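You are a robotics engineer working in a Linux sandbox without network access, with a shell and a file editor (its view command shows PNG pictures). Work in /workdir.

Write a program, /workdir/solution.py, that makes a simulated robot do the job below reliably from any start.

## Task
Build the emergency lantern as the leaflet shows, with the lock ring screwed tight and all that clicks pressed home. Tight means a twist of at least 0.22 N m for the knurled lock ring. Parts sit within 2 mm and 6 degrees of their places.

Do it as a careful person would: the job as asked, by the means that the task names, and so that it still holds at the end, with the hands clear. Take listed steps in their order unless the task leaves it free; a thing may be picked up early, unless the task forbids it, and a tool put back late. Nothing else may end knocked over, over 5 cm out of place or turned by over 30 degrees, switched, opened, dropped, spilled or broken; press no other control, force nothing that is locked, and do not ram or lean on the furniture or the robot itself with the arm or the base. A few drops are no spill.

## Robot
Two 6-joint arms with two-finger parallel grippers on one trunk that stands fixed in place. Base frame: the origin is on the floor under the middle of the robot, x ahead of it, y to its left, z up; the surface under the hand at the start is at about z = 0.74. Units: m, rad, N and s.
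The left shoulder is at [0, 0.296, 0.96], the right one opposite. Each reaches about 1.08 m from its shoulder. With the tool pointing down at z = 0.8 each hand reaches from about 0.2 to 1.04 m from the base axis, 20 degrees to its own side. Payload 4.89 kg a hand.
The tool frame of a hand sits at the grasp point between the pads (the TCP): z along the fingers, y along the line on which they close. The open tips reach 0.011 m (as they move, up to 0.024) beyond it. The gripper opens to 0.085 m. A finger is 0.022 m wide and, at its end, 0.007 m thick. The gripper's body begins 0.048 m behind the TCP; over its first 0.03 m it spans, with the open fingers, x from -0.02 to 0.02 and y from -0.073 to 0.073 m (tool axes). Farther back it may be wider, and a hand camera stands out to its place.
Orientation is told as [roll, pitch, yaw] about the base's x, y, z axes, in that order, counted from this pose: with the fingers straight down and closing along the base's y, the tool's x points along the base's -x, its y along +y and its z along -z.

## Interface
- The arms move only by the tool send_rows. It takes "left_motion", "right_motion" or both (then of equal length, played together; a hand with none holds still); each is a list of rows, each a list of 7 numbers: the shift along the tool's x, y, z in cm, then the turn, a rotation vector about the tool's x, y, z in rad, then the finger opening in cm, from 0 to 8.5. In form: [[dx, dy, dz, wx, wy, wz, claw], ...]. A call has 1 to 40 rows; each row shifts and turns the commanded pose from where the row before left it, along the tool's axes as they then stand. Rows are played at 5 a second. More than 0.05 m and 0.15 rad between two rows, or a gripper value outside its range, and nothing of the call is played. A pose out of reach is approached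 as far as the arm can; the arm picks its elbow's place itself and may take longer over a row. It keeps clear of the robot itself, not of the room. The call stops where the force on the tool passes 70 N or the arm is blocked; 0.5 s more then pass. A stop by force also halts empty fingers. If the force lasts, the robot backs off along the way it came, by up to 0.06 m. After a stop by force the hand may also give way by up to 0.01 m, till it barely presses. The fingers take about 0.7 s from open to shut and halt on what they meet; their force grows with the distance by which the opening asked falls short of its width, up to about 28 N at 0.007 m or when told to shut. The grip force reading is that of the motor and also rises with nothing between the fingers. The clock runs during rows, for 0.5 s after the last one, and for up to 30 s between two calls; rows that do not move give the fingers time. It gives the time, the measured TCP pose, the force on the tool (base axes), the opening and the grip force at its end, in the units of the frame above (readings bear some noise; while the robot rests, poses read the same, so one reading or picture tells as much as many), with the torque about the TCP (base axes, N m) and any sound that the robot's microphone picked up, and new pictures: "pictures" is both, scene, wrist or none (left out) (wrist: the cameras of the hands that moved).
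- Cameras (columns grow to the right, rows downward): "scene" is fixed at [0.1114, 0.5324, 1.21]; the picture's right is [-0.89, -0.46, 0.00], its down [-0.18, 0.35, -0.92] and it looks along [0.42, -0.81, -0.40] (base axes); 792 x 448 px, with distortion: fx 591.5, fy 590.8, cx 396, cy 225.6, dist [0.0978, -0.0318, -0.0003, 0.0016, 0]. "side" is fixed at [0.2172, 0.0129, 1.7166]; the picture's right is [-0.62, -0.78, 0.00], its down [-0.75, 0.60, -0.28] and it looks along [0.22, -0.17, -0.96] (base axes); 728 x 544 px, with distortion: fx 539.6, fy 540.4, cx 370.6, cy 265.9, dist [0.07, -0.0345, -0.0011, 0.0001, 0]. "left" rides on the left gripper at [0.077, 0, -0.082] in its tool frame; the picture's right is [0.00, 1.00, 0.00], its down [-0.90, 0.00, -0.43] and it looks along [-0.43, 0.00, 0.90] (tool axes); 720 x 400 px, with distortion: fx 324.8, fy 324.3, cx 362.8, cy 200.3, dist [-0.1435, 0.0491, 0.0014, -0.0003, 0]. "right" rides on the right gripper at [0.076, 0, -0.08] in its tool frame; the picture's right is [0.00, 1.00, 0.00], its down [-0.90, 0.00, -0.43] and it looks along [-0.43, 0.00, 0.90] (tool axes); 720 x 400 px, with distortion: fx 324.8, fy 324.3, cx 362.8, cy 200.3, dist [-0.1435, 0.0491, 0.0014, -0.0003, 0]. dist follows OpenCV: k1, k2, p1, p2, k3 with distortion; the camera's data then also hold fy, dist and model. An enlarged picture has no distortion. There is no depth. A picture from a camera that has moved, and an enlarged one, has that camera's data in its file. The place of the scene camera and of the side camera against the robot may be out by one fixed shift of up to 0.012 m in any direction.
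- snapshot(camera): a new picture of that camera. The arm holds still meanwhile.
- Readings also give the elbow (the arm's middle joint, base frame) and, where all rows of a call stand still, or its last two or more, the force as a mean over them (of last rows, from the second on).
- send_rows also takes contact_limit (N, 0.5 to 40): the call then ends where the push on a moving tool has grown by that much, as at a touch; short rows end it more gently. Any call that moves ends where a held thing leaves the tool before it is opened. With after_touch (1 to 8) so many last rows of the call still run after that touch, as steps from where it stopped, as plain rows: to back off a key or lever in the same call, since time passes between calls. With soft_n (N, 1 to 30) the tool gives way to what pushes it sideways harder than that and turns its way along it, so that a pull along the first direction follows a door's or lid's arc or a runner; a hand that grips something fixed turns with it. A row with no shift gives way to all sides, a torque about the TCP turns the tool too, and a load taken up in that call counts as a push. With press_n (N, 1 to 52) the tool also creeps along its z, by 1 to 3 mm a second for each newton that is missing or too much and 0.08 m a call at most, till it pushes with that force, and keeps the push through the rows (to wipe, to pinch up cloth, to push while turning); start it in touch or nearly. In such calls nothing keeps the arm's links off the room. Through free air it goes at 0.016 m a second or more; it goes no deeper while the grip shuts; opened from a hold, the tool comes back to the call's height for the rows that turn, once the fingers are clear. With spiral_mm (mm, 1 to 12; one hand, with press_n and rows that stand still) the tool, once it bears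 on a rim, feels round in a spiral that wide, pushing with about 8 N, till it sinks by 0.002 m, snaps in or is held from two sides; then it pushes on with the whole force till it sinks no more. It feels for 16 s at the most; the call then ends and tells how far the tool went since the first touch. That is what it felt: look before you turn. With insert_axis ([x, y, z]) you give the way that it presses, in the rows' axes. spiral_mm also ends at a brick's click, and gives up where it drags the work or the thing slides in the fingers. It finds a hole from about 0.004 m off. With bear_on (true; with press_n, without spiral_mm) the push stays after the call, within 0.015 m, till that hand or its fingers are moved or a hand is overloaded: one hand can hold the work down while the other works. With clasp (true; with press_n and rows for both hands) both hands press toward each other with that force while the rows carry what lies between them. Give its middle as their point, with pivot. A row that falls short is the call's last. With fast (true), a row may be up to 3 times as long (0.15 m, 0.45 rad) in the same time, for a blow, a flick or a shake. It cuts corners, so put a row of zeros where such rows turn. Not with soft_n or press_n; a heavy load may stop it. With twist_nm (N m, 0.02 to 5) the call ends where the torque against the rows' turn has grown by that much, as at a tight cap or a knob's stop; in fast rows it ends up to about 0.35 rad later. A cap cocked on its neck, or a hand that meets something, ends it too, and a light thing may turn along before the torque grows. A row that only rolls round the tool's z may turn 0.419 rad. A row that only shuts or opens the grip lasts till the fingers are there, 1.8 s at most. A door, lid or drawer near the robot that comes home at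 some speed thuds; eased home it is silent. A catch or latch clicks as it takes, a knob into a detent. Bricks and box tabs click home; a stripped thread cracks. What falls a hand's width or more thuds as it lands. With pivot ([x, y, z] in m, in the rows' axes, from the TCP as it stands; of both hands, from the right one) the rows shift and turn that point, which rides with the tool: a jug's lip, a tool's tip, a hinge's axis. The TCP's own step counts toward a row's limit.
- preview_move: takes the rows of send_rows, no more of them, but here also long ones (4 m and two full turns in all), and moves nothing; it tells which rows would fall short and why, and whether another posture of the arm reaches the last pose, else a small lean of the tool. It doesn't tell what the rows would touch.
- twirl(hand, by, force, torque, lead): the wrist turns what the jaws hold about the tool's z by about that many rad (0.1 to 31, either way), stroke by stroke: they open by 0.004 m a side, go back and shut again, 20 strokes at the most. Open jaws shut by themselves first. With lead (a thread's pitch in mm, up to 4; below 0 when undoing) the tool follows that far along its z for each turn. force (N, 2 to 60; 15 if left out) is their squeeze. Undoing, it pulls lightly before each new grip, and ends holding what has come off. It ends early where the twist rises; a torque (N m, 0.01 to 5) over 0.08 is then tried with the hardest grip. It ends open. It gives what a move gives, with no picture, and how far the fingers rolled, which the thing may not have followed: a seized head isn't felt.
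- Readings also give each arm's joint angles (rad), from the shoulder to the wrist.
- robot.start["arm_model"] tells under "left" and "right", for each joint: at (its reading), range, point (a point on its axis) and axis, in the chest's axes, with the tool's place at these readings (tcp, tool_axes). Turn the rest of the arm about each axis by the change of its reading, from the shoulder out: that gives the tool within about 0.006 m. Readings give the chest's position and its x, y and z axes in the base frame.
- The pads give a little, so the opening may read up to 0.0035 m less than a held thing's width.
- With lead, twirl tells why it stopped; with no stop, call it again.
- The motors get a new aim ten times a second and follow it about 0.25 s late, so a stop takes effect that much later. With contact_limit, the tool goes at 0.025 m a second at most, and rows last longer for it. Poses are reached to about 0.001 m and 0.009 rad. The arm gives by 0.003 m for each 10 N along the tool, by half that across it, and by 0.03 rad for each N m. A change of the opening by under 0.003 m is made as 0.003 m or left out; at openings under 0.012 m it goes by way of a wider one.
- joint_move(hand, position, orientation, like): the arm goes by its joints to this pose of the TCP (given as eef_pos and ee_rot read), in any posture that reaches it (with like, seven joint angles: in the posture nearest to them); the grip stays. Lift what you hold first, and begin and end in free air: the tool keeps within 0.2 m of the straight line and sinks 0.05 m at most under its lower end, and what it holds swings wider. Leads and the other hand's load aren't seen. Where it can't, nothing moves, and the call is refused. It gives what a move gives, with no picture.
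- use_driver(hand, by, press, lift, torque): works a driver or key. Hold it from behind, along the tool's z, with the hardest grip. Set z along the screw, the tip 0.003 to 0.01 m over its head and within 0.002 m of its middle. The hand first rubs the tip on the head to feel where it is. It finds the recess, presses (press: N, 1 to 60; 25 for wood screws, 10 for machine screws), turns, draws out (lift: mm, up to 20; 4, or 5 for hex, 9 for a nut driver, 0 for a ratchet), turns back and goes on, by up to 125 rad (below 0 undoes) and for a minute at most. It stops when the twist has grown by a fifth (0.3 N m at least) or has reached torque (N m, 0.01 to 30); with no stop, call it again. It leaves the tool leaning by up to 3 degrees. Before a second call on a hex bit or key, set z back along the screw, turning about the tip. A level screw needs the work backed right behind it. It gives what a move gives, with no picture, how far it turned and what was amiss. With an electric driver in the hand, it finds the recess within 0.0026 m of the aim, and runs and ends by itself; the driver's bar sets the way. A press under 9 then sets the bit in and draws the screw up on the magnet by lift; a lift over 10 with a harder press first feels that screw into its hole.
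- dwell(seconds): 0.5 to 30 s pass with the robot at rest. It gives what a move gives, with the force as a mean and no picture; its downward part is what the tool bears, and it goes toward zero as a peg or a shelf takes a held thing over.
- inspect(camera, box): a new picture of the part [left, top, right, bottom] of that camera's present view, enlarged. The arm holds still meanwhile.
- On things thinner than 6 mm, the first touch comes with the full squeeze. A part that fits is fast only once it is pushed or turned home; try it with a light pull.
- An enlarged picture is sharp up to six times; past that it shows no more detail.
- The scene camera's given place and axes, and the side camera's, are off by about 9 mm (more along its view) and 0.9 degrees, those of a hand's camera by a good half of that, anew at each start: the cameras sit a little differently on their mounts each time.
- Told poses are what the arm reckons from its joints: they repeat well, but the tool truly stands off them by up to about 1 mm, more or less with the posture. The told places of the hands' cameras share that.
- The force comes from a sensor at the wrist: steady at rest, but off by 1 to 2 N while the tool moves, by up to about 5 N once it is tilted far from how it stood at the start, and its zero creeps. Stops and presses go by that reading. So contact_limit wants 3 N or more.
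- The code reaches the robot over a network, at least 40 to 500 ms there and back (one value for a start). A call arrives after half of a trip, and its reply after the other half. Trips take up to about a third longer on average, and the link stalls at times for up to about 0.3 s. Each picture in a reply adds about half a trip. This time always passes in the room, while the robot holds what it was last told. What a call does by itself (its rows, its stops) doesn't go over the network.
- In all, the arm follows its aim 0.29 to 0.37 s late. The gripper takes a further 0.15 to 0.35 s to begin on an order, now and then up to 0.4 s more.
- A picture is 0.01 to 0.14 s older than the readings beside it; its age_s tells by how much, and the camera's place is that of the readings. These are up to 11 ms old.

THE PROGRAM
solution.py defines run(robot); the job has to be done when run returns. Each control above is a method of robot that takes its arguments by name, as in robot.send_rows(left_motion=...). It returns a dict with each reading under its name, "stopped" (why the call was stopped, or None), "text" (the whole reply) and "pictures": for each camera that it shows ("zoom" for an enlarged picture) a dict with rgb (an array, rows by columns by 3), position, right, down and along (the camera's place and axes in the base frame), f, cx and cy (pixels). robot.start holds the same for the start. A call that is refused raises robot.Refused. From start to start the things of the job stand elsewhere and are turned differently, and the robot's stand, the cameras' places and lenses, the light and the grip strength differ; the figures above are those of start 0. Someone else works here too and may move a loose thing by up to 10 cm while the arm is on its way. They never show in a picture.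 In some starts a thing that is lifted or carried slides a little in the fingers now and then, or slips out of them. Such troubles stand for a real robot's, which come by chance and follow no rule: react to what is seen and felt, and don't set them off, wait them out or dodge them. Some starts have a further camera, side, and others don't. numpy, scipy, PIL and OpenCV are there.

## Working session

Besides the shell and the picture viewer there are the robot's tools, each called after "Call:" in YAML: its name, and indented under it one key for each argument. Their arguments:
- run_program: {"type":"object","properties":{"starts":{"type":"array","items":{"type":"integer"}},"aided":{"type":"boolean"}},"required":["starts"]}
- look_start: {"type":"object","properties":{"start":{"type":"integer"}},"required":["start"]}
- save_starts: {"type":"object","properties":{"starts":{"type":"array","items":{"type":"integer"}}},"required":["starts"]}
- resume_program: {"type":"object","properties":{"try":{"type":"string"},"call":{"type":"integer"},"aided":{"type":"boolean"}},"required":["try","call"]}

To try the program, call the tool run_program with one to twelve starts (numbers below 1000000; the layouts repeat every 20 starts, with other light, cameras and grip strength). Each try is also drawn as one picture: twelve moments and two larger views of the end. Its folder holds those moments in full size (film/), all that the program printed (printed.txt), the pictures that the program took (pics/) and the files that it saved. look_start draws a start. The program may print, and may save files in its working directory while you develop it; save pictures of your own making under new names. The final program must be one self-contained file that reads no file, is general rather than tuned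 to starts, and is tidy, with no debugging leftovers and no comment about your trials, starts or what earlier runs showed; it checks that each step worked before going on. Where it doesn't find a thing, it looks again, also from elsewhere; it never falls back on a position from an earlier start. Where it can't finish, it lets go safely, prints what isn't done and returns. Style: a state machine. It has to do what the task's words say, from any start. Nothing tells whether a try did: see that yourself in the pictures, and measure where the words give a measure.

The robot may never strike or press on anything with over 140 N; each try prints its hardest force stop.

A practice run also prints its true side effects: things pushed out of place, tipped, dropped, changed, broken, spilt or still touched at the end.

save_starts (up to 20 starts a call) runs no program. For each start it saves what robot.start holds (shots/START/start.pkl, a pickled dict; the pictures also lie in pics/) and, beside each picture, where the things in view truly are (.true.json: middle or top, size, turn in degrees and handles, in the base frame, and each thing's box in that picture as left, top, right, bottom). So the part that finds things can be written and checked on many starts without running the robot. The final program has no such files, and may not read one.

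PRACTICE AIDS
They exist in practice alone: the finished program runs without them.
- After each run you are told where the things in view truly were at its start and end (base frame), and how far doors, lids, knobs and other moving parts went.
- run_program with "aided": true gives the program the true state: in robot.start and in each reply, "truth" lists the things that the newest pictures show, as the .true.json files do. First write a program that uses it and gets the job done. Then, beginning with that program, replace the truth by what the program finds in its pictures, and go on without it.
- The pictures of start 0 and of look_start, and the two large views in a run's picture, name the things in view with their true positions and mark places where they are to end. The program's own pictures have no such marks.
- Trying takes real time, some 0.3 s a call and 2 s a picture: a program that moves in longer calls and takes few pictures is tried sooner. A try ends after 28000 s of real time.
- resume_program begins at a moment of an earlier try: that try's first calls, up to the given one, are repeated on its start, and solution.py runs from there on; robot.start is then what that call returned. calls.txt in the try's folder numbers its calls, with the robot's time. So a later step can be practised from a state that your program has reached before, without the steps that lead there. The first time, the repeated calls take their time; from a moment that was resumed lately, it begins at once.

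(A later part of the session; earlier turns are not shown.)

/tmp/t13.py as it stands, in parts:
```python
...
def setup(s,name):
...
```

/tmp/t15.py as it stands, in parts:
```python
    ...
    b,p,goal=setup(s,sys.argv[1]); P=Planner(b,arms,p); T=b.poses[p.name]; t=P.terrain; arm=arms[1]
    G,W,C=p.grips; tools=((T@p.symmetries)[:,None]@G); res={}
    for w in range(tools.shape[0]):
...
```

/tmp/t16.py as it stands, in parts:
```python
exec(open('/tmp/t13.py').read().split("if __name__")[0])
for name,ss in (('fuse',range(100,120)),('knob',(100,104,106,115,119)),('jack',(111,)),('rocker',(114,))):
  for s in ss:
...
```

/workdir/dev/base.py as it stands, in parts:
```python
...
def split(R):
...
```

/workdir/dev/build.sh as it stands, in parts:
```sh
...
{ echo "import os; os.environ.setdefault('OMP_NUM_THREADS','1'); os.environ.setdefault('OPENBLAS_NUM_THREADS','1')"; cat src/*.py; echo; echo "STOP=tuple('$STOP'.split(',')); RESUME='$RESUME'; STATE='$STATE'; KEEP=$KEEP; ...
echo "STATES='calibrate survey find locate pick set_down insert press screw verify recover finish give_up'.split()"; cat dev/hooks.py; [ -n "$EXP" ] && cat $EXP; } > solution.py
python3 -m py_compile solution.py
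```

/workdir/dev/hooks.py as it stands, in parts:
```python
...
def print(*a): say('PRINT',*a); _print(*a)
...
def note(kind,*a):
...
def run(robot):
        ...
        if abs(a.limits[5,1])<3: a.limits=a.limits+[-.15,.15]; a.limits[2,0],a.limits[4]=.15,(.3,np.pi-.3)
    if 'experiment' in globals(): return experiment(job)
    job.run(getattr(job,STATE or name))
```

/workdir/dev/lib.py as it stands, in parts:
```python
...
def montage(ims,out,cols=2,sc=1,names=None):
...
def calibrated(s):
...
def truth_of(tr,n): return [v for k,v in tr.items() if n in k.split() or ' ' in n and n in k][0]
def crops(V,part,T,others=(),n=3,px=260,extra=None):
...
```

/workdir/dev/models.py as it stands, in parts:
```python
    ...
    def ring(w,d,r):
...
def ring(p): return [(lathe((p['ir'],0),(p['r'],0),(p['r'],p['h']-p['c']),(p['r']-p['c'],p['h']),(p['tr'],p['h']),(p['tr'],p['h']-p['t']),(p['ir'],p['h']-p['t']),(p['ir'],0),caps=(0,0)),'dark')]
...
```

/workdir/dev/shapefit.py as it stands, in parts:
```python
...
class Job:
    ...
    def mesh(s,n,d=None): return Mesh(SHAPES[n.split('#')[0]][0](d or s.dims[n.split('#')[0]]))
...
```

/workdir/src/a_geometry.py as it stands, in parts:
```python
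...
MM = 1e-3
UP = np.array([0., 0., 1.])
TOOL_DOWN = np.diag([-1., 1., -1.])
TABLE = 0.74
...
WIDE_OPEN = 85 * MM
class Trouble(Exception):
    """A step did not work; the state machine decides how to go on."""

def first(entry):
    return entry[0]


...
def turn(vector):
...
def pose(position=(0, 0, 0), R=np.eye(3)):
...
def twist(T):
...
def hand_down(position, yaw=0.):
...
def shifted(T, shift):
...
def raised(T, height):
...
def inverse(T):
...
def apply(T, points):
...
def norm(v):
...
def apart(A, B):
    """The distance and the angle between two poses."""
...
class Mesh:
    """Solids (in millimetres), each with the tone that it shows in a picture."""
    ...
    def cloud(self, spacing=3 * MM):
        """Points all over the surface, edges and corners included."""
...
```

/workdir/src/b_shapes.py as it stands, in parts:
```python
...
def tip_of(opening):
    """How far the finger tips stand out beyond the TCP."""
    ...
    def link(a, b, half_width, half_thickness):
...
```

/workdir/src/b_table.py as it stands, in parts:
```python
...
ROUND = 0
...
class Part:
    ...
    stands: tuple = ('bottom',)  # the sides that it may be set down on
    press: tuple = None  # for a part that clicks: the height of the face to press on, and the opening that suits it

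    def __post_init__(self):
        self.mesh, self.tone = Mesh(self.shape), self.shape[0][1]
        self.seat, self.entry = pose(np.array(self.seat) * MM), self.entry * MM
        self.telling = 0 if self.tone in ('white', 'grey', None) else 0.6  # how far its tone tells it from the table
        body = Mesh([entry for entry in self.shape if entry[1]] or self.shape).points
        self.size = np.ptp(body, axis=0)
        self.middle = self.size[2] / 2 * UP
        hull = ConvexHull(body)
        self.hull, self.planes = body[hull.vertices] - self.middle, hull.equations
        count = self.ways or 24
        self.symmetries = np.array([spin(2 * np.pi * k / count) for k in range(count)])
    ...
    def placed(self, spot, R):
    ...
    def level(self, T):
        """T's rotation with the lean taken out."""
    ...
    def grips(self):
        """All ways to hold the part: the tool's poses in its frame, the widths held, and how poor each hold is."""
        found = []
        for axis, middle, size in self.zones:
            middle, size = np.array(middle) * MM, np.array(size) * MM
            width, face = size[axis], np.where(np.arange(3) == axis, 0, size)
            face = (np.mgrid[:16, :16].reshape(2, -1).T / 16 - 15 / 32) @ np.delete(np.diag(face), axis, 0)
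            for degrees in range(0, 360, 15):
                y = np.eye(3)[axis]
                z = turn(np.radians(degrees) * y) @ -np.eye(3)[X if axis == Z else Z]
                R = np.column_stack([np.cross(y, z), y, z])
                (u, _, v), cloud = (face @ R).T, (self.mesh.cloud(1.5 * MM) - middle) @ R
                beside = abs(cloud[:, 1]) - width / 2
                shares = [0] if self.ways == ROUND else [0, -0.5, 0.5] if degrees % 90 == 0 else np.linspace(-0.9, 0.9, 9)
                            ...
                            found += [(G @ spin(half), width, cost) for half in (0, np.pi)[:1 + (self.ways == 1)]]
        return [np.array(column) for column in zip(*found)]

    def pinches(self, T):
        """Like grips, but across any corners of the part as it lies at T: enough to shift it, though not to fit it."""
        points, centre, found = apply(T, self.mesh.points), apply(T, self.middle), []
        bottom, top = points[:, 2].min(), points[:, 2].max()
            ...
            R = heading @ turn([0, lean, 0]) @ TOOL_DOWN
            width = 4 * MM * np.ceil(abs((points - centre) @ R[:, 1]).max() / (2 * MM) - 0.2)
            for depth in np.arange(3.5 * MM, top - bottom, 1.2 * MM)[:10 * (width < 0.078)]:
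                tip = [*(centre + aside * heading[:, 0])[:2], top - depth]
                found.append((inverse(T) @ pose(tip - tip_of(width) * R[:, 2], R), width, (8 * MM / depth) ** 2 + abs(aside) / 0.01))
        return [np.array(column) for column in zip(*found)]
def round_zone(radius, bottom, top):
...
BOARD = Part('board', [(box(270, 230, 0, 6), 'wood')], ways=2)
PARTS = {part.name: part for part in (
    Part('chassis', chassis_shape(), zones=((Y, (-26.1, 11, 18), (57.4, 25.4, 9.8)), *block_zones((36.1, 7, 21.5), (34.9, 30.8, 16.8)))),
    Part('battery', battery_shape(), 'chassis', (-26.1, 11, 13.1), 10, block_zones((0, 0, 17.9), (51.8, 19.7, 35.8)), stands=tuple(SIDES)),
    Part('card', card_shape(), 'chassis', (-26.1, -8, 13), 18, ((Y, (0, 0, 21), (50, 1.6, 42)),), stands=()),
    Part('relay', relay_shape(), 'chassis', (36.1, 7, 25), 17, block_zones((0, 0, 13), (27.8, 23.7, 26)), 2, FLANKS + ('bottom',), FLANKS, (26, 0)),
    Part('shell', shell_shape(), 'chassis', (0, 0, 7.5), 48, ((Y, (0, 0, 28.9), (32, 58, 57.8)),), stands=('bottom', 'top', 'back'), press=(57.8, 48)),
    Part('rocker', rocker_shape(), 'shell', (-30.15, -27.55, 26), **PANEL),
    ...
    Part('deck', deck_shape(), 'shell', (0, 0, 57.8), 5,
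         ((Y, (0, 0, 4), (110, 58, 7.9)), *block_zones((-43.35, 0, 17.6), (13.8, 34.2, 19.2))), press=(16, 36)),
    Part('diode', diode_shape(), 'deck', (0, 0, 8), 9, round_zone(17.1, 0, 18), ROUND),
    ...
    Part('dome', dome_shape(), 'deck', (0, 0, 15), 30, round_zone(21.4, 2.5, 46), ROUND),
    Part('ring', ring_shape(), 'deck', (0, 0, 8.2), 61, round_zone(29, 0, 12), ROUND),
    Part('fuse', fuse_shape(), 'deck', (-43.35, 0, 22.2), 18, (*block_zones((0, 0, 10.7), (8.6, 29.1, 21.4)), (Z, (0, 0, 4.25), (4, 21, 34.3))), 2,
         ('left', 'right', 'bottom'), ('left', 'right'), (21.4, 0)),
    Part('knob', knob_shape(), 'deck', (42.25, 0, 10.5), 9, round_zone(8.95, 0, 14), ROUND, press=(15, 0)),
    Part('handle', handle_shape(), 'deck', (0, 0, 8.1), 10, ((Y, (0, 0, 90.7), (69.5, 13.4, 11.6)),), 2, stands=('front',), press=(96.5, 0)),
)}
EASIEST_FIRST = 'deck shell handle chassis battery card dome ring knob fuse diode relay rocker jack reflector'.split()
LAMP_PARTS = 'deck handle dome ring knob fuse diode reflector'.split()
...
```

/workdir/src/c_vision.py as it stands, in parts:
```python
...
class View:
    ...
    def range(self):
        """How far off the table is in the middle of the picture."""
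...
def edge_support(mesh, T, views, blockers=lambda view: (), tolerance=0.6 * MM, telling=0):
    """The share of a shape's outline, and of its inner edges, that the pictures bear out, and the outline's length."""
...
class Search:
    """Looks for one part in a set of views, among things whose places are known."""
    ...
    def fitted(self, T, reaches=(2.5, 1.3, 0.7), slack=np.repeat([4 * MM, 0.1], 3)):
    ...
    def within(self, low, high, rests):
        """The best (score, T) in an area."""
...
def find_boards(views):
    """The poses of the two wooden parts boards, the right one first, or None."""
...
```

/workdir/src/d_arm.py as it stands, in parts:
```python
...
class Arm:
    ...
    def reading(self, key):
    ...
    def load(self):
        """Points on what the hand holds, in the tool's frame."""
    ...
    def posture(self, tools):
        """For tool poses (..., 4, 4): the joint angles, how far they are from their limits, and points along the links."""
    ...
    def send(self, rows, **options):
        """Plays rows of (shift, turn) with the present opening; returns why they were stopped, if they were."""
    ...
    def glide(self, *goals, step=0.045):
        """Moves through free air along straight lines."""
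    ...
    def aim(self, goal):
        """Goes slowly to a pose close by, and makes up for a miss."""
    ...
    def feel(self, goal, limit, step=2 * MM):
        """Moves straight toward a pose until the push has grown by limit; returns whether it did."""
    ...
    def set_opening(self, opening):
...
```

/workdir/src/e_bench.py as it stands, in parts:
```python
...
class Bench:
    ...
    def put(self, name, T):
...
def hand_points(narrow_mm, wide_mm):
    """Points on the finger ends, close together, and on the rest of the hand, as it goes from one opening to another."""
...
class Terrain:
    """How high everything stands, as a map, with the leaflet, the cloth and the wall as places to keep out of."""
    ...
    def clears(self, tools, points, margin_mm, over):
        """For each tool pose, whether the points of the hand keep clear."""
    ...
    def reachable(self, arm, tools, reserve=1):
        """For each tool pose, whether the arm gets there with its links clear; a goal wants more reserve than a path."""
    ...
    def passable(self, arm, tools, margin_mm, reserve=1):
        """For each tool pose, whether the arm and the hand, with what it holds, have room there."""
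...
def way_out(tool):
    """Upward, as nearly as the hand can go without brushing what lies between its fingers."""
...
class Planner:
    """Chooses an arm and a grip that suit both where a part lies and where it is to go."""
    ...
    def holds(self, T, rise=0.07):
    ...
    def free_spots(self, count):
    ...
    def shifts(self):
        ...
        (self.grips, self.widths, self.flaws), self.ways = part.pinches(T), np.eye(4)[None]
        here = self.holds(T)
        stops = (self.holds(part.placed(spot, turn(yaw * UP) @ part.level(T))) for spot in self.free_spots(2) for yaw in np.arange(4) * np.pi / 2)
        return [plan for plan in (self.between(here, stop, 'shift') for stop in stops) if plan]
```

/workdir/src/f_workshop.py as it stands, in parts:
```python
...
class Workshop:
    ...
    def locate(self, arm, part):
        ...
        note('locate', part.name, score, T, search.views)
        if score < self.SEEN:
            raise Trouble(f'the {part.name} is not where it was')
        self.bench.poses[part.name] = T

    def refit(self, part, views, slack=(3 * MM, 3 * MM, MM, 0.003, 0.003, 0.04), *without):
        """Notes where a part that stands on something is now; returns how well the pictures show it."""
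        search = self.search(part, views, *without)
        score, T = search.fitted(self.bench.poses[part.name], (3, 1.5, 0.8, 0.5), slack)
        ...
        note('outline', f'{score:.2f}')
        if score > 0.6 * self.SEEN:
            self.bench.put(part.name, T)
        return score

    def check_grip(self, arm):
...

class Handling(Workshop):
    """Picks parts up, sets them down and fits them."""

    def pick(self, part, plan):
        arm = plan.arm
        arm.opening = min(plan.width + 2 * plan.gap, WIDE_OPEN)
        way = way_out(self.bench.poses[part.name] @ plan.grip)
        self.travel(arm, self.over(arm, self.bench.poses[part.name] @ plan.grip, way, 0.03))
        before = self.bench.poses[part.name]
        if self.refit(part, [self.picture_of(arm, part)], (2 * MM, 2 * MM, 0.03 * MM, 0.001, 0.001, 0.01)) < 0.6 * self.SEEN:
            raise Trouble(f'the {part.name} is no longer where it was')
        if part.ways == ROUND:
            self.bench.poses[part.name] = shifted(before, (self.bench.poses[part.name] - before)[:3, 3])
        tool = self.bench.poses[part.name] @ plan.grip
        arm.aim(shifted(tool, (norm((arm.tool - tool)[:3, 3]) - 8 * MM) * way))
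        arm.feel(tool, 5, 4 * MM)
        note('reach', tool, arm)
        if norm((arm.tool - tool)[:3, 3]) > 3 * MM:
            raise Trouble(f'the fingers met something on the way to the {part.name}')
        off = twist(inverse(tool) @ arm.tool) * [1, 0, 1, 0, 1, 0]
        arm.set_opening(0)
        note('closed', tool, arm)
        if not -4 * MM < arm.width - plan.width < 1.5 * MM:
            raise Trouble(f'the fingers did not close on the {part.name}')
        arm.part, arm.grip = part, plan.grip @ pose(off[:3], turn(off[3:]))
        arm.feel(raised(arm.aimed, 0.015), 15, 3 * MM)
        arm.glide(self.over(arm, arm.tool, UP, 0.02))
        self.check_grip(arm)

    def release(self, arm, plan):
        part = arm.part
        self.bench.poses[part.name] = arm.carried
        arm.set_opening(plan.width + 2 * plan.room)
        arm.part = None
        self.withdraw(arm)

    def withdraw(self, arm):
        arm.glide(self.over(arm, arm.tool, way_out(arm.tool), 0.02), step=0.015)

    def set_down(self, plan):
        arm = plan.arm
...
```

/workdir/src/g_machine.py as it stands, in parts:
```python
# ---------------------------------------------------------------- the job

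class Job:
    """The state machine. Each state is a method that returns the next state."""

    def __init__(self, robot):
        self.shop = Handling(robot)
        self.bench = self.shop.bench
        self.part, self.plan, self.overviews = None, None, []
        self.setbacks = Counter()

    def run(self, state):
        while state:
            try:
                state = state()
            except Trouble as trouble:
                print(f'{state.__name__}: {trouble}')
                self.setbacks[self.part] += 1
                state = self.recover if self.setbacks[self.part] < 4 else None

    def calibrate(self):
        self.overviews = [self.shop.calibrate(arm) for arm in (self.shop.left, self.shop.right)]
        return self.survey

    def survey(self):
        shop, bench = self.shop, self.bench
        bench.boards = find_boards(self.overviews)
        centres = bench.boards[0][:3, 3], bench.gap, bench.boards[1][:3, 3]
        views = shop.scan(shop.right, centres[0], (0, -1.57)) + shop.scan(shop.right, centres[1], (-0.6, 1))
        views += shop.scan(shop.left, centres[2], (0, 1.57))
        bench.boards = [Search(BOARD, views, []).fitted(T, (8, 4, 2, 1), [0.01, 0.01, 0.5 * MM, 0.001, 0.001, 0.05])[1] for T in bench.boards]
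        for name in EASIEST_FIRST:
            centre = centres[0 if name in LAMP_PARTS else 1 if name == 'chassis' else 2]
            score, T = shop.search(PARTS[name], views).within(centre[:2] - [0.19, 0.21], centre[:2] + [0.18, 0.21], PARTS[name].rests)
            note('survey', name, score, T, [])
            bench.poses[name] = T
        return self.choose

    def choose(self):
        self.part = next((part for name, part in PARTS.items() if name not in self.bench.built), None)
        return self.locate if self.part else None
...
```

```bash
cd /workdir; python3 - <<'EOF'
def sub(f,a,b,n=1):
    s=open(f).read(); assert s.count(a)>=1,(f,a); open(f,'w').write(s.replace(a,b) if n==0 else s.replace(a,b,n))
sub('src/b_table.py','''            width = 4 * MM * np.ceil(abs((points - centre) @ R[:, 1]).max() / (2 * MM) - 0.2)
            for depth in np.arange(3.5 * MM, top - bottom, 1.2 * MM)[:10 * (width < 0.078)]:
                tip = [*(centre + aside * heading[:, 0])[:2], top - depth]
''','''            across = (points - centre) @ R[:, 1]
            width = 2 * MM * np.ceil(np.ptp(across) / (2 * MM) - 0.2)
            for depth in np.arange(3.5 * MM, top - bottom, 1.2 * MM)[:10 * (width < 0.078)]:
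                tip = [*(centre + heading @ [aside, (across.min() + across.max()) / 2, 0])[:2], top - depth]
''')
EOF
sed -i 's/G,W,C=p.grips; tools=((T@p.symmetries)\[:,None\]@G)/G,W,C=p.pinches(T); tools=(T@G)[None]/' /tmp/t15.py; python3 /tmp/t15.py fuse 113 108;  sed -i "s/range(100,120)/(108,111,112,113,117)/" /tmp/t16.py; python3 /tmp/t16.py 2>/dev/null; python3 - <<'EOF'
exec(open('/workdir/dev/lib.py').read())
V,c,tr=calibrated(113); F=pickle.load(open('/tmp/found113.pkl','rb'))
montage(crops(V,PARTS['fuse'],F['fuse'],px=400),'/tmp/a.png',3); print(truth_of(tr,'fuse'))
EOF
```

```text
113
   ('z', (-0.1, 0.4)) (5.4, 5.6, 12, 0.91, 48)
   ('y', (-0.5, 0.4)) (-3.2, 20.5, 21, 0.31, 94)
   ('y', (-0.5, 0.3)) (-3.2, 20.9, 4, 0.63, 83)
   ('y', (-0.5, 0.5)) (-4.3, 15.8, 33, 0.29, 61)
   ('y', (-0.4, 0.3)) (-2.0, 24.4, -5, 0.66, 114)
108
   ('z', (0.0, 0.3)) (1.2, 7.5, 5, 1.01, 57)
   ('z', (-0.3, 0.2)) (-0.2, 28.0, 8, 0.39, 142)
   ('z', (-0.4, 0.3)) (-1.5, 24.9, 24, 0.39, 116)
   ('z', (-0.4, 0.2)) (-1.5, 24.9, 9, 0.19, 116)
   ('z', (-0.3, 0.4)) (-1.7, 24.9, 40, 0.59, 130)
108 fuse r shift 6.8 z0.86 w44 g2 t15/16 right; r regrip 6.9 y1.00 w29 g7 tnan/0 right; r fit 3.6 y1.00 w29 g7 t60/30 bottom; 4s
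111 fuse r shift 5.7 z0.97 w40 g4 t15/14 right; r regrip 6.9 y1.00 w29 g7 tnan/0 right; r fit 3.6 y1.00 w29 g7 t60/30 bottom; 3s
112 fuse r shift 5.7 y0.99 w32 g4 t15/14 left; r regrip 7.2 y1.00 w29 g7 tnan/0 left; r fit 3.9 y1.00 w29 g4 t45/45 bottom; 3s
113 fuse FAIL 2s
117 fuse r shift 3.0 z0.86 w44 g7 t8/9 right; r regrip 6.8 y1.00 w29 g7 t0/0 right; r fit 3.6 y1.00 w29 g7 t60/30 bottom; 3s
100 knob r regrip 7.3 x1.00 w18 g7 t15/15 bottom; r fit 3.0 x1.00 w18 g7 t0/0 bottom; 0s
104 knob r shift 1.2 x1.00 w18 g7 t8/7 bottom; r fit 2.6 x0.97 w18 g7 t0/0 bottom; 1s
106 knob r shift 2.8 x1.00 w18 g2 t23/23 bottom; r fit 1.7 x1.00 w18 g7 t0/0 bottom; 1s
115 knob r fit 2.6 y0.87 w18 g7 t1/0 bottom; 0s
119 knob r fit 3.0 y0.71 w18 g7 t16/15 bottom; 0s
111 jack r shift 0.7 z0.81 w44 g7 t15/7 front; r regrip 6.4 x1.00 w31 g7 t30/60 bottom; r fit 0.6 y1.00 w7 g7 tnan/0 bottom; 3s
114 rocker r regrip 6.0 x1.00 w31 g7 t46/45 bottom; l fit 0.6 y1.00 w7 g7 t0/0 bottom; 1s
{'name': 'yellow lantern fuse', 'centre': [0.649, -0.486, 0.747], 'size': [0.009, 0.029, 0.034], 'yaw': -123.0, 'tilt': 90, 'foot_top_z': [0.74, 0.755]}
```

View /tmp/a.png

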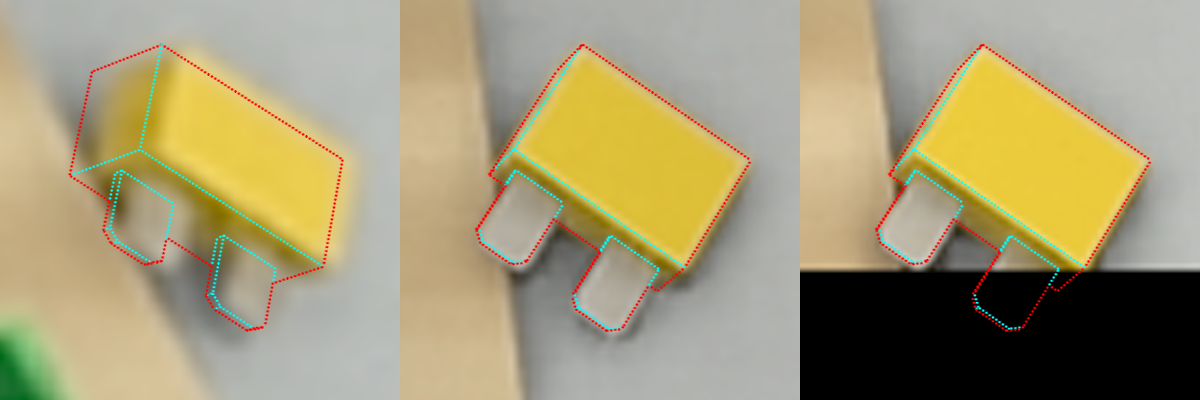

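```bash
cd /workdir; python3 - <<'EOF'
def sub(f,a,b,n=1):
    s=open(f).read(); assert s.count(a)>=1,(f,a); open(f,'w').write(s.replace(a,b) if n==0 else s.replace(a,b,n))
s=open('src/b_table.py').read()
i=s.index("        points, centre, found = apply(T, self.mesh.points)"); j=s.index("        return [np.array(column) for column in zip(*found)]",i)
s=s[:i]+'''        found = []
        for yaw, lean in product(np.radians(range(0, 360, 10)), np.radians(np.arange(-45, 46, 7.5))):
            R = T[:3, :3].T @ turn(yaw * UP) @ turn([0, lean, 0]) @ TOOL_DOWN
            across, (u, y, v) = (self.mesh.points - self.middle) @ R[:, 1], ((self.body.cloud() - self.middle) @ R).T
            width = 2 * MM * np.ceil(np.ptp(across) / (2 * MM) - 0.2)
            for aside in (0, -4 * MM, 4 * MM):
                touch = max(v[(abs(u - aside) < 9.5 * MM) & (side > side.max() - 2.5 * MM)].min(initial=1) for side in (y, -y))
                for depth in np.arange(2.5, 14, 1.2) * MM if width < 0.078 and touch < 1 else ():
                    tcp = R @ [aside, (across.min() + across.max()) / 2, touch + depth - tip_of(width)]
                    found.append((pose(self.middle + tcp, R), width, (6 * MM / depth) ** 2 + abs(aside) / 0.01))
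'''+s[j:]
open('src/b_table.py','w').write(s)
sub('src/b_table.py','''        body = Mesh([entry for entry in self.shape if entry[1]] or self.shape).points
        self.size = np.ptp(body, axis=0)
        self.middle = self.size[2] / 2 * UP
        hull = ConvexHull(body)
        self.hull, self.planes = body[hull.vertices] - self.middle, hull.equations
''','''        self.body = Mesh([entry for entry in self.shape if entry[1]] or self.shape)
        self.size = np.ptp(self.body.points, axis=0)
        self.middle = self.size[2] / 2 * UP
        hull = ConvexHull(self.body.points)
        self.hull, self.planes = self.body.points[hull.vertices] - self.middle, hull.equations
''')
sub('src/e_bench.py','''        here = self.holds(T)
        stops = (self.holds(part.placed(spot, turn(yaw * UP) @ part.level(T))) for spot in self.free_spots(2) for yaw in np.arange(4) * np.pi / 2)
        return [plan for plan in (self.between(here, stop, 'shift') for stop in stops) if plan]''','''        here, spots = self.holds(T), self.free_spots(2)
        stops = (self.holds(part.placed(spot, turn(yaw * UP) @ R)) for spot in spots for yaw in (0, 2, 4) for R in (part.level(T), T[:3, :3]))
        return [plan for plan in (self.between(here, stop, 'shift') for stop in stops) if plan]''')
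EOF
python3 /tmp/t16.py 2>/dev/null | cut -c1-70;python3 /tmp/t15.py fuse 113
```

```text
108 fuse r shift 6.7 z0.86 w44 g4 t15/15 right; r fit 3.9 y1.00 w29 g4
111 fuse r shift 2.0 z1.00 w36 g4 t15/14 right; r fit 3.9 y1.00 w29 g4
112 fuse r shift 2.7 y0.99 w32 g2 t15/15 left; r regrip 7.2 y1.00 w29 
113 fuse r shift 4.5 z0.72 w44 g2 t22/22 right; r fit 4.0 y1.00 w29 g4
117 fuse r shift 1.9 z0.76 w44 g4 t8/8 right; l fit 5.2 y1.00 w29 g2 t
100 knob r regrip 7.3 x1.00 w18 g7 t15/15 bottom; r fit 3.0 x1.00 w18 
104 knob r shift 0.9 x0.99 w18 g7 t8/7 bottom; r fit 2.6 y0.71 w18 g7 
106 knob r shift 1.5 x1.00 w18 g4 t23/23 bottom; r fit 1.7 x0.97 w18 g
115 knob r fit 2.6 y0.87 w18 g7 t1/0 bottom; 0s
119 knob r fit 3.0 y0.71 w18 g7 t16/15 bottom; 0s
111 jack r shift 1.0 z0.81 w44 g4 tnan/0 front; r regrip 7.5 x1.00 w31
114 rocker r regrip 6.0 x1.00 w31 g7 t46/45 bottom; l fit 0.6 y1.00 w7
113
   ('z', (-0.1, 0.4)) (2.3, 2.5, 12, 0.91, 45)
   ('y', (-0.6, 0.4)) (-1.6, 11.1, 13, 0.61, 60)
   ('y', (-0.5, 0.3)) (-2.2, 21.9, 6, 0.62, 84)
   ('y', (-0.5, 0.5)) (-2.8, 17.3, 33, 0.29, 63)
   ('y', (-0.4, 0.3)) (-3.6, 22.8, -4, 0.66, 113)
```

```bash
cd /workdir; cat > /tmp/t17.py <<'EOF'
exec(open('/tmp/t13.py').read().split("if __name__")[0])
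for s in range(100,120):
    b,p,goal=setup(s,'chassis'); r=[]
    for n,T in b.poses.items():
        if n=='chassis': continue
        q=abs(apply(inverse(goal)@T,PARTS[n].mesh.cloud())[:,:2])-[.069,.029]
        r.append((round(norm(np.maximum(q,0)).min()*1000),n))
    print(s,sorted(r)[:2],end='; ')
EOF
python3 /tmp/t17.py
```

```text
100 [(58, 'relay'), (86, 'diode')]; 101 [(105, 'relay'), (108, 'card')]; 102 [(81, 'diode'), (112, 'card')]; 103 [(41, 'relay'), (100, 'reflector')]; 104 [(42, 'relay'), (91, 'shell')]; 105 [(60, 'diode'), (97, 'relay')]; 106 [(78, 'diode'), (108, 'card')]; 107 [(53, 'relay'), (73, 'reflector')]; 108 [(50, 'relay'), (100, 'reflector')]; 109 [(82, 'diode'), (93, 'relay')]; 110 [(51, 'reflector'), (105, 'card')]; 111 [(29, 'relay'), (68, 'diode')]; 112 [(50, 'relay'), (81, 'diode')]; 113 [(81, 'diode'), (87, 'shell')]; 114 [(50, 'reflector'), (56, 'relay')]; 115 [(55, 'reflector'), (87, 'relay')]; 116 [(47, 'relay'), (53, 'reflector')]; 117 [(58, 'diode'), (79, 'relay')]; 118 [(62, 'reflector'), (89, 'relay')]; 119 [(58, 'diode'), (111, 'card')]; 
```

```bash
cd /workdir; python3 - <<'EOF'
def sub(f,a,b,n=1):
    s=open(f).read(); assert s.count(a)>=1,(f,a); open(f,'w').write(s.replace(a,b) if n==0 else s.replace(a,b,n))
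sub('src/a_geometry.py','''

def first(entry):''','''

class Missing(Trouble):
    """A part is not where it was thought to be."""

    def __init__(self, part):
        super().__init__(f'the {part.name} is not where it was')
        self.part = part


def first(entry):''')
f='src/b_table.py'
sub(f,'''    press: tuple = None  # for a part that clicks: the height of the face to press on, and the opening that suits it
''','''    press: tuple = None  # for a part that clicks: the height of the face to press on, and the opening that suits it
    loose: float = 0  # how far above its seat it may rest before it is pressed or screwed home
''')
sub(f,"self.seat, self.entry = pose(np.array(self.seat) * MM), self.entry * MM","self.seat, self.entry, self.loose = pose(np.array(self.seat) * MM), self.entry * MM, self.loose * MM")
sub(f,"FLANKS, (26, 0)),","FLANKS, (26, 0), 6),")
sub(f,"press=(57.8, 48)),","press=(57.8, 48), loose=1.5),")
sub(f,"press=(16, 36)),","press=(16.6, 36), loose=1.5),")
sub(f,"round_zone(29, 0, 12), ROUND),","round_zone(29, 0, 12), ROUND, loose=4.5),")
sub(f,"(21.4, 0)),","(21.4, 0), 8),")
sub(f,"press=(15, 0)),","press=(15, 0), loose=7),")
sub(f,"press=(96.5, 0)),","press=(96.5, 0), loose=7),")
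sub(f,"((Y, (0, 0, 90.7), (69.5, 13.4, 11.6)),), 2,","((Y, (0, 0, 90.7), (69.5, 13.4, 11.6)), (X, (61.4, 0, 55), (7.6, 11.4, 60))), 2,")

f='src/f_workshop.py'
s=open(f).read()
s=s[:s.index('class Handling')]+'''class Handling(Workshop):
    """Picks parts up, sets them down and fits them."""
    HOME = 2.3 * MM  # how far over its seat a part may feel to be and still count as home
    TIGHT = 0.35  # the twist that the ring is tightened with, in N m

    @property
    def holder(self):
        return next((arm for arm in self.arms if arm.part), None)

    def pick(self, part, plan):
        arm = plan.arm
        arm.opening = min(plan.width + 2 * plan.gap, WIDE_OPEN)
        before = self.bench.poses[part.name]
        way = way_out(before @ plan.grip)
        self.travel(arm, self.over(arm, before @ plan.grip, way, 0.03))
        self.refit(part, [self.picture_of(arm, part)], (2 * MM, 2 * MM, 0.03 * MM, 0.001, 0.001, 0.01))
        if part.ways == ROUND:
            self.bench.poses[part.name] = shifted(before, apply(self.bench.poses[part.name], part.middle) - apply(before, part.middle))
        tool = self.bench.poses[part.name] @ plan.grip
        arm.aim(shifted(tool, (norm((arm.tool - tool)[:3, 3]) - 8 * MM) * way))
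        arm.feel(tool, 5, 4 * MM)
        note('reach', tool, arm)
        if norm((arm.tool - tool)[:3, 3]) > 3 * MM:
            raise Trouble(f'the fingers met something on the way to the {part.name}')
        off = twist(inverse(tool) @ arm.tool) * [1, 0, 1, 0, 1, 0]
        arm.set_opening(0)
        note('closed', tool, arm)
        narrowest = part.size.min() if plan.purpose == 'shift' else plan.width
        if not narrowest - 4 * MM < arm.width < plan.width + 1.5 * MM:
            raise Trouble(f'the fingers did not close on the {part.name}')
        arm.part, arm.grip = part, plan.grip @ pose(off[:3], turn(off[3:]))
        arm.feel(raised(arm.aimed, 0.015), 15, 3 * MM)
        arm.glide(self.over(arm, arm.tool, UP, 0.02))
        if plan.purpose != 'shift':
            self.check_grip(arm)

    def release(self, arm, plan):
        self.bench.poses[arm.part.name] = arm.carried
        arm.part = None
        arm.set_opening(plan.width + 2 * plan.room)
        self.withdraw(arm)

    def withdraw(self, arm):
        arm.glide(self.over(arm, arm.tool, UP if arm.part else way_out(arm.tool), 0.02), step=0.015)

    def set_down(self, plan):
        arm = plan.arm
        self.travel(arm, self.over(arm, plan.place @ arm.grip, UP, 0.03))
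        if plan.purpose != 'shift':
            self.check_grip(arm)
        arm.aim(raised(plan.place @ arm.grip, 8 * MM))
        arm.feel(raised(plan.place @ arm.grip, -4 * MM), 3, MM)
        note('down', plan.place @ arm.grip, arm)
        self.release(arm, plan)

    def push(self, arm, goal, force):
        """Pushes down toward a pose with that force; returns how far above it the hand comes to rest."""
        arm.feel(raised(goal, -3 * MM - 0.4 * MM * force), force, 1.5 * MM)
        note('push', goal, arm, force)
        return arm.tool[2, 3] - goal[2, 3]

    def insert(self, plan):
        arm, part = plan.arm, plan.arm.part
        host, way = PARTS[part.host], inverse(self.bench.seat(part)) @ plan.place

        def goal(height=0.):
            return raised(self.bench.seat(part) @ way @ arm.grip, height)

        hover = self.over(arm, goal(), UP, part.entry + 0.02)
        outlook = shifted(hover, 0.05 * UP - 0.03 * hover[:3, 0] * [1, 1, 0])
        self.travel(arm, outlook if self.terrain(arm).passable(arm, outlook[None], 12)[0] else hover)
        self.bench.poses[part.name] = arm.carried
        self.refit(host, [self.picture_of(arm, host)])
        self.check_grip(arm)
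        arm.aim(goal(hover[2, 3] - goal()[2, 3]))
        arm.aim(goal(part.entry + 4 * MM))
        before = arm.grip
        self.check_grip(arm)
        if apart(inverse(before), inverse(arm.grip))[0] > 0.6 * MM:
            arm.aim(goal(part.entry + 4 * MM))
        self.push(arm, goal(), 5)
        if self.push(arm, goal(), 10) > part.loose + self.HOME:
            arm.send([np.zeros(6)] * 2, press_n=10, spiral_mm=3, insert_axis=(-arm.tool[2, :3]).tolist())
            note('spiral', goal(), arm)
            if self.push(arm, pose([*arm.tool[:2, 3], goal()[2, 3]], arm.tool[:3, :3]), 10) > part.loose + self.HOME:
                raise Trouble(f'the {part.name} does not go into its seat')
        self.release(arm, plan)
        self.bench.poses[part.name] = self.bench.seat(part) @ way

    def handiest(self, options):
        """Of lists of tool poses, one that an arm reaches in full, and that arm."""
        terrain = Terrain(self.bench)
        found = [(abs(arm.posture(tools)[0][:, 5]).max() + 5 * apart(arm.tool, tools[0])[0], arm, tools)
                 for tools in options for arm in self.arms if terrain.reachable(arm, np.vstack([tools, raised(tools, 0.06)])).all()]
        if not found:
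            raise Trouble('no hand gets at the lantern')
        return min(found, key=first)[1:]

    def press(self, part):
        """Presses on a part with the finger tips until it has clicked and sinks no further."""
        height, opening = np.array(part.press) * MM
        seat, terrain = self.bench.seat(part), Terrain(self.bench, part.name)
        fingers, body = hand_points(round(opening / MM), round(opening / MM))
        yaws = np.arange(4) * np.pi / 2 if opening == 0 else (0, np.pi)
        for aside in (0, 3 * MM, 6 * MM):
            tools = np.array([seat @ hand_down([aside * np.sign(part.seat[0, 3]), 0, height + tip_of(opening)], yaw) for yaw in yaws])
            tools = tools[terrain.clears(raised(tools, 2 * MM), fingers, 2, 0) & terrain.clears(tools, body, 3, MM)]
            if len(tools):
                break
        arm, (tool,) = self.handiest(tools[:, None])
        arm.opening = opening
        self.travel(arm, self.over(arm, tool, UP, part.loose + 0.02))
        arm.aim(raised(tool, part.loose + 6 * MM))
        proud = self.push(arm, tool, 4)
        if not -self.HOME < proud < part.loose + self.HOME + MM:
            raise Trouble(f'the {part.name} does not lie in its seat')
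        for force in (24, 24, 32, 38):
            before, proud = proud, self.push(arm, tool, force)
            if self.link.clicks and proud < self.HOME and before - proud < 0.6 * MM:
                break
        self.withdraw(arm)
        if proud > self.HOME:
            raise Trouble(f'the {part.name} does not go home')

    def screw(self, ring):
        """Turns the ring down in strokes that miss the fuse holder, bearing on it so that the lantern stays put."""
        seat, width = self.bench.seat(ring), ring.size[0]
        arm, (start, _, _) = self.handiest([np.array([seat @ hand_down((5 * MM + tip_of(width)) * UP, middle + yaw) for yaw in (0.7, 0, -0.7)])
                                            for middle in (0, np.pi)])
        arm.opening = width + 10 * MM
        self.travel(arm, self.over(arm, start, UP, 0.03))
        arm.aim(raised(start, 0.02))
        if arm.feel(start, 5, 4 * MM):
            raise Trouble('the fingers met something on the way to the ring')
        for _ in range(16):
            arm.aim(start)
            arm.set_opening(0)
            if abs(arm.width - width) > 3.5 * MM:
                raise Trouble('the fingers did not close on the ring')
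            arm.send([np.zeros(6)] * 3, press_n=14)
            stopped = arm.send([[0, 0, 0, 0, 0, 0.05]] * 28, press_n=14, twist_nm=self.TIGHT)
            torque = arm.reading('moment')[2]
            note('stroke', start, arm, torque)
            arm.set_opening(width + 10 * MM)
            if stopped:
                break
        self.withdraw(arm)
        if not stopped:
            raise Trouble('the ring does not get tight')

    def verify(self, arm, part):
        """Looks from two sides at whether a part sits in its seat."""
        host = PARTS[part.host]
        views, wide, arm.opening = [], [], WIDE_OPEN
        for tool in self.viewpoints(arm, part, 2):
            self.travel(arm, tool)
            views.append(self.picture_of(arm, part))
            wide.append(self.picture_of(arm, host))
        self.refit(host, wide)
        expected, search = self.bench.poses[part.name], self.search(part, views)
        score, T = search.fitted(expected, (1.5, 1, 0.6), np.repeat([0.6 * MM, 0.01], 3))
        note('seated', part.name, score, T, views, expected)
        note('outline', f'{edge_support(part.mesh, T, views, search.blockers)[0]:.2f}')
        score, T = search.fitted(expected, (4, 2, 1, 0.5))
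        note('free', part.name, score, T, [], expected)
'''
open(f,'w').write(s)
sub(f,'''            raise Trouble(f'the {part.name} is not where it was')
''','''            raise Missing(part)
''')
sub(f,'''    def refit(self, part, views, slack=(3 * MM, 3 * MM, MM, 0.003, 0.003, 0.04), *without):
        """Notes where a part that stands on something is now; returns how well the pictures show it."""
        search = self.search(part, views, *without)''','''    def refit(self, part, views, slack=(3 * MM, 3 * MM, 0.4 * MM, 0.003, 0.003, 0.04)):
        """Notes where a part that stands on something is now."""
        search = self.search(part, views)''')
sub(f,'''        if score > 0.6 * self.SEEN:
            self.bench.put(part.name, T)
        return score
''','''        if score < self.SEEN:
            raise Missing(part)
        self.bench.put(part.name, T)
''')
open('src/g_machine.py','w').write('''

# ---------------------------------------------------------------- the job

class Job:
    """The state machine. Each state is a method that returns the next state."""
    PATIENCE = 8  # how many setbacks each part may have

    def __init__(self, robot):
        self.shop = Handling(robot)
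        self.bench = self.shop.bench
        self.part, self.plan, self.overviews = None, None, []
        self.setbacks = Counter()

    def run(self, state):
        while state:
            try:
                state = state()
            except Trouble as trouble:
                print(f'{state.__name__}: {trouble}')
                self.setbacks[self.part] += 1
                state = self.recover if self.setbacks[self.part] < self.PATIENCE else None

    def calibrate(self):
        self.overviews = [self.shop.calibrate(arm) for arm in (self.shop.left, self.shop.right)]
        return self.survey

    def survey(self):
        shop, bench = self.shop, self.bench
        bench.boards = find_boards(self.overviews)
        centres = bench.boards[0][:3, 3], bench.gap, bench.boards[1][:3, 3]
        views = shop.scan(shop.right, centres[0], (0, -1.57)) + shop.scan(shop.right, centres[1], (-0.6, 1))
        views += shop.scan(shop.left, centres[2], (0, 1.57))
        bench.boards = [Search(BOARD, views, []).fitted(T, (8, 4, 2, 1), [0.01, 0.01, 0.5 * MM, 0.001, 0.001, 0.05])[1] for T in bench.boards]
        for name in EASIEST_FIRST:
            centre = centres[0 if name in LAMP_PARTS else 1 if name == 'chassis' else 2]
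            score, T = shop.search(PARTS[name], views).within(centre[:2] - [0.19, 0.21], centre[:2] + [0.18, 0.21], PARTS[name].rests)
            note('survey', name, score, T, [])
            if score > 0.6 * shop.SEEN:
                bench.poses[name] = T
        return self.choose

    def choose(self):
        self.part = next((part for name, part in PARTS.items() if name not in self.bench.built), None)
        if self.part is None:
            return self.finish
        return self.locate if self.part.name in self.bench.poses else self.find

    def make_plan(self):
        part = self.part
        goals = [self.bench.seat(part)] if part.host else [pose(self.bench.gap + [-0.07, 0.01, 0])]
        return Planner(self.bench, self.shop.arms, part).plan(goals)

    def recover(self):
        if self.part.name in self.bench.built:
            return None
        for arm in self.shop.arms:
            if arm.part and arm.width > self.plan.width - 4 * MM:
                self.shop.withdraw(arm)
                return self.deliver()
            arm.part = None
            if arm.tool[2, 3] < TABLE + 0.15:
                arm.set_opening(arm.opening or arm.width + 8 * MM)
                self.shop.withdraw(arm)
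        return self.find

    def find(self):
        self.shop.find(self.part)
        return self.locate

    def locate(self):
        self.plan = self.make_plan()
        self.shop.locate(self.plan.arm, self.part)
        self.plan = self.make_plan()
        return self.pick

    def pick(self):
        self.shop.pick(self.part, self.plan)
        return self.deliver()

    def deliver(self):
        return self.insert if self.plan.purpose == 'fit' and self.part.host else self.set_down

    def set_down(self):
        self.shop.set_down(self.plan)
        if self.plan.purpose != 'fit':
            return self.find if self.plan.purpose == 'shift' else self.locate
        self.shop.locate(self.plan.arm, self.part)
        self.bench.built.append(self.part.name)
        return self.choose

    def insert(self):
        self.shop.link.clicks = 0
        self.shop.insert(self.plan)
        self.bench.built.append(self.part.name)
        return self.press if self.part.press else self.screw if self.part.name == 'ring' else self.verify

    def press(self):
        self.shop.press(self.part)
        return self.verify

    def screw(self):
        self.shop.screw(self.part)
        return self.verify

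    def verify(self):
        self.shop.verify(self.plan.arm, self.part)
        return self.choose

    def finish(self):
        for arm in self.shop.arms:
            self.shop.park(arm)


def run(robot):
    job = Job(robot)
    job.run(job.calibrate)
''')
sub('dev/hooks.py',"    if 'experiment' in globals()","    if job.plan and not hasattr(job.plan,'purpose'): job.plan.purpose='fit'\n    if 'experiment' in globals()")
EOF
dev/build.sh RESUME=runs/017_start1/s0484_verify.pkl STATE=screw VERBOSE=1
```

```text
(no output)
```

Call:
resume_program:
  try: "017_start1"
  call: 484
  aided: true

```text
start 1: the program did not end by itself; ended at 29276 s after 12655 calls; force stops 0; side effects: none; picture: runs/020_start1/film.png
truly, at the start (base frame, m): lantern chassis middle [0.609, -0.173, 0.755], turned 168.0 degrees; blue battery block middle [0.689, 0.165, 0.764], turned -122.0 degrees; red driver card middle [0.59, 0.032, 0.767], turned -94.0 degrees; rocker switch panel middle [0.56, 0.098, 0.762], turned -135.0 degrees; charging jack panel middle [0.576, 0.152, 0.762], turned -79.0 degrees; finned diode block middle [0.481, -0.293, 0.759], turned -135.0 degrees; lamp reflector middle [0.553, -0.287, 0.755], turned 41.0 degrees; white diffuser dome middle [0.57, -0.349, 0.773], turned -90.0 degrees; lantern relay middle [0.459, 0.027, 0.756], turned -28.0 degrees; slotted lantern shell middle [0.695, 0.047, 0.775], turned 140.0 degrees; lantern deck middle [0.66, -0.357, 0.762], turned -90.0 degrees; knurled lock ring middle [0.623, -0.479, 0.751], turned 70.0 degrees; orange dimmer knob middle [0.554, -0.408, 0.753], turned 179.0 degrees; yellow lantern fuse middle [0.548, -0.518, 0.744], turned 130.0 degrees; lantern handle middle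 [0.725, -0.357, 0.794], turned -90.0 degrees; lantern lamp parts board middle [0.605, -0.357, 0.75], turned -90.0 degrees
truly, at the end (base frame, m): lantern chassis middle [0.537, -0.131, 0.755], turned 0.0 degrees; rocker switch panel middle [0.507, -0.158, 0.79], turned 0.0 degrees; charging jack panel middle [0.567, -0.157, 0.79], turned 0.0 degrees; finned diode block middle [0.537, -0.13, 0.827], turned -119.0 degrees; lamp reflector middle [0.536, -0.13, 0.841], turned 42.0 degrees; white diffuser dome middle [0.537, -0.13, 0.848], turned -66.0 degrees; slotted lantern shell middle [0.537, -0.131, 0.777], turned 0.0 degrees; lantern deck middle [0.537, -0.131, 0.817], turned 0.0 degrees; knurled lock ring middle [0.537, -0.131, 0.821], turned -175.0 degrees; orange dimmer knob middle [0.685, -0.141, 0.747], turned -174.0 degrees; yellow lantern fuse middle [0.494, -0.131, 0.832], turned -180.0 degrees; lantern handle middle [0.725, -0.357, 0.794], turned -90.0 degrees; lantern body parts board middle [0.606, 0.076, 0.75], turned -94.0 degrees; lantern leaflet middle [0.888, -0.052, 0.873], turned -92.0 degrees; lantern lamp parts board middle [0.605, -0.357, 0.75], turned -90.0 degrees
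```

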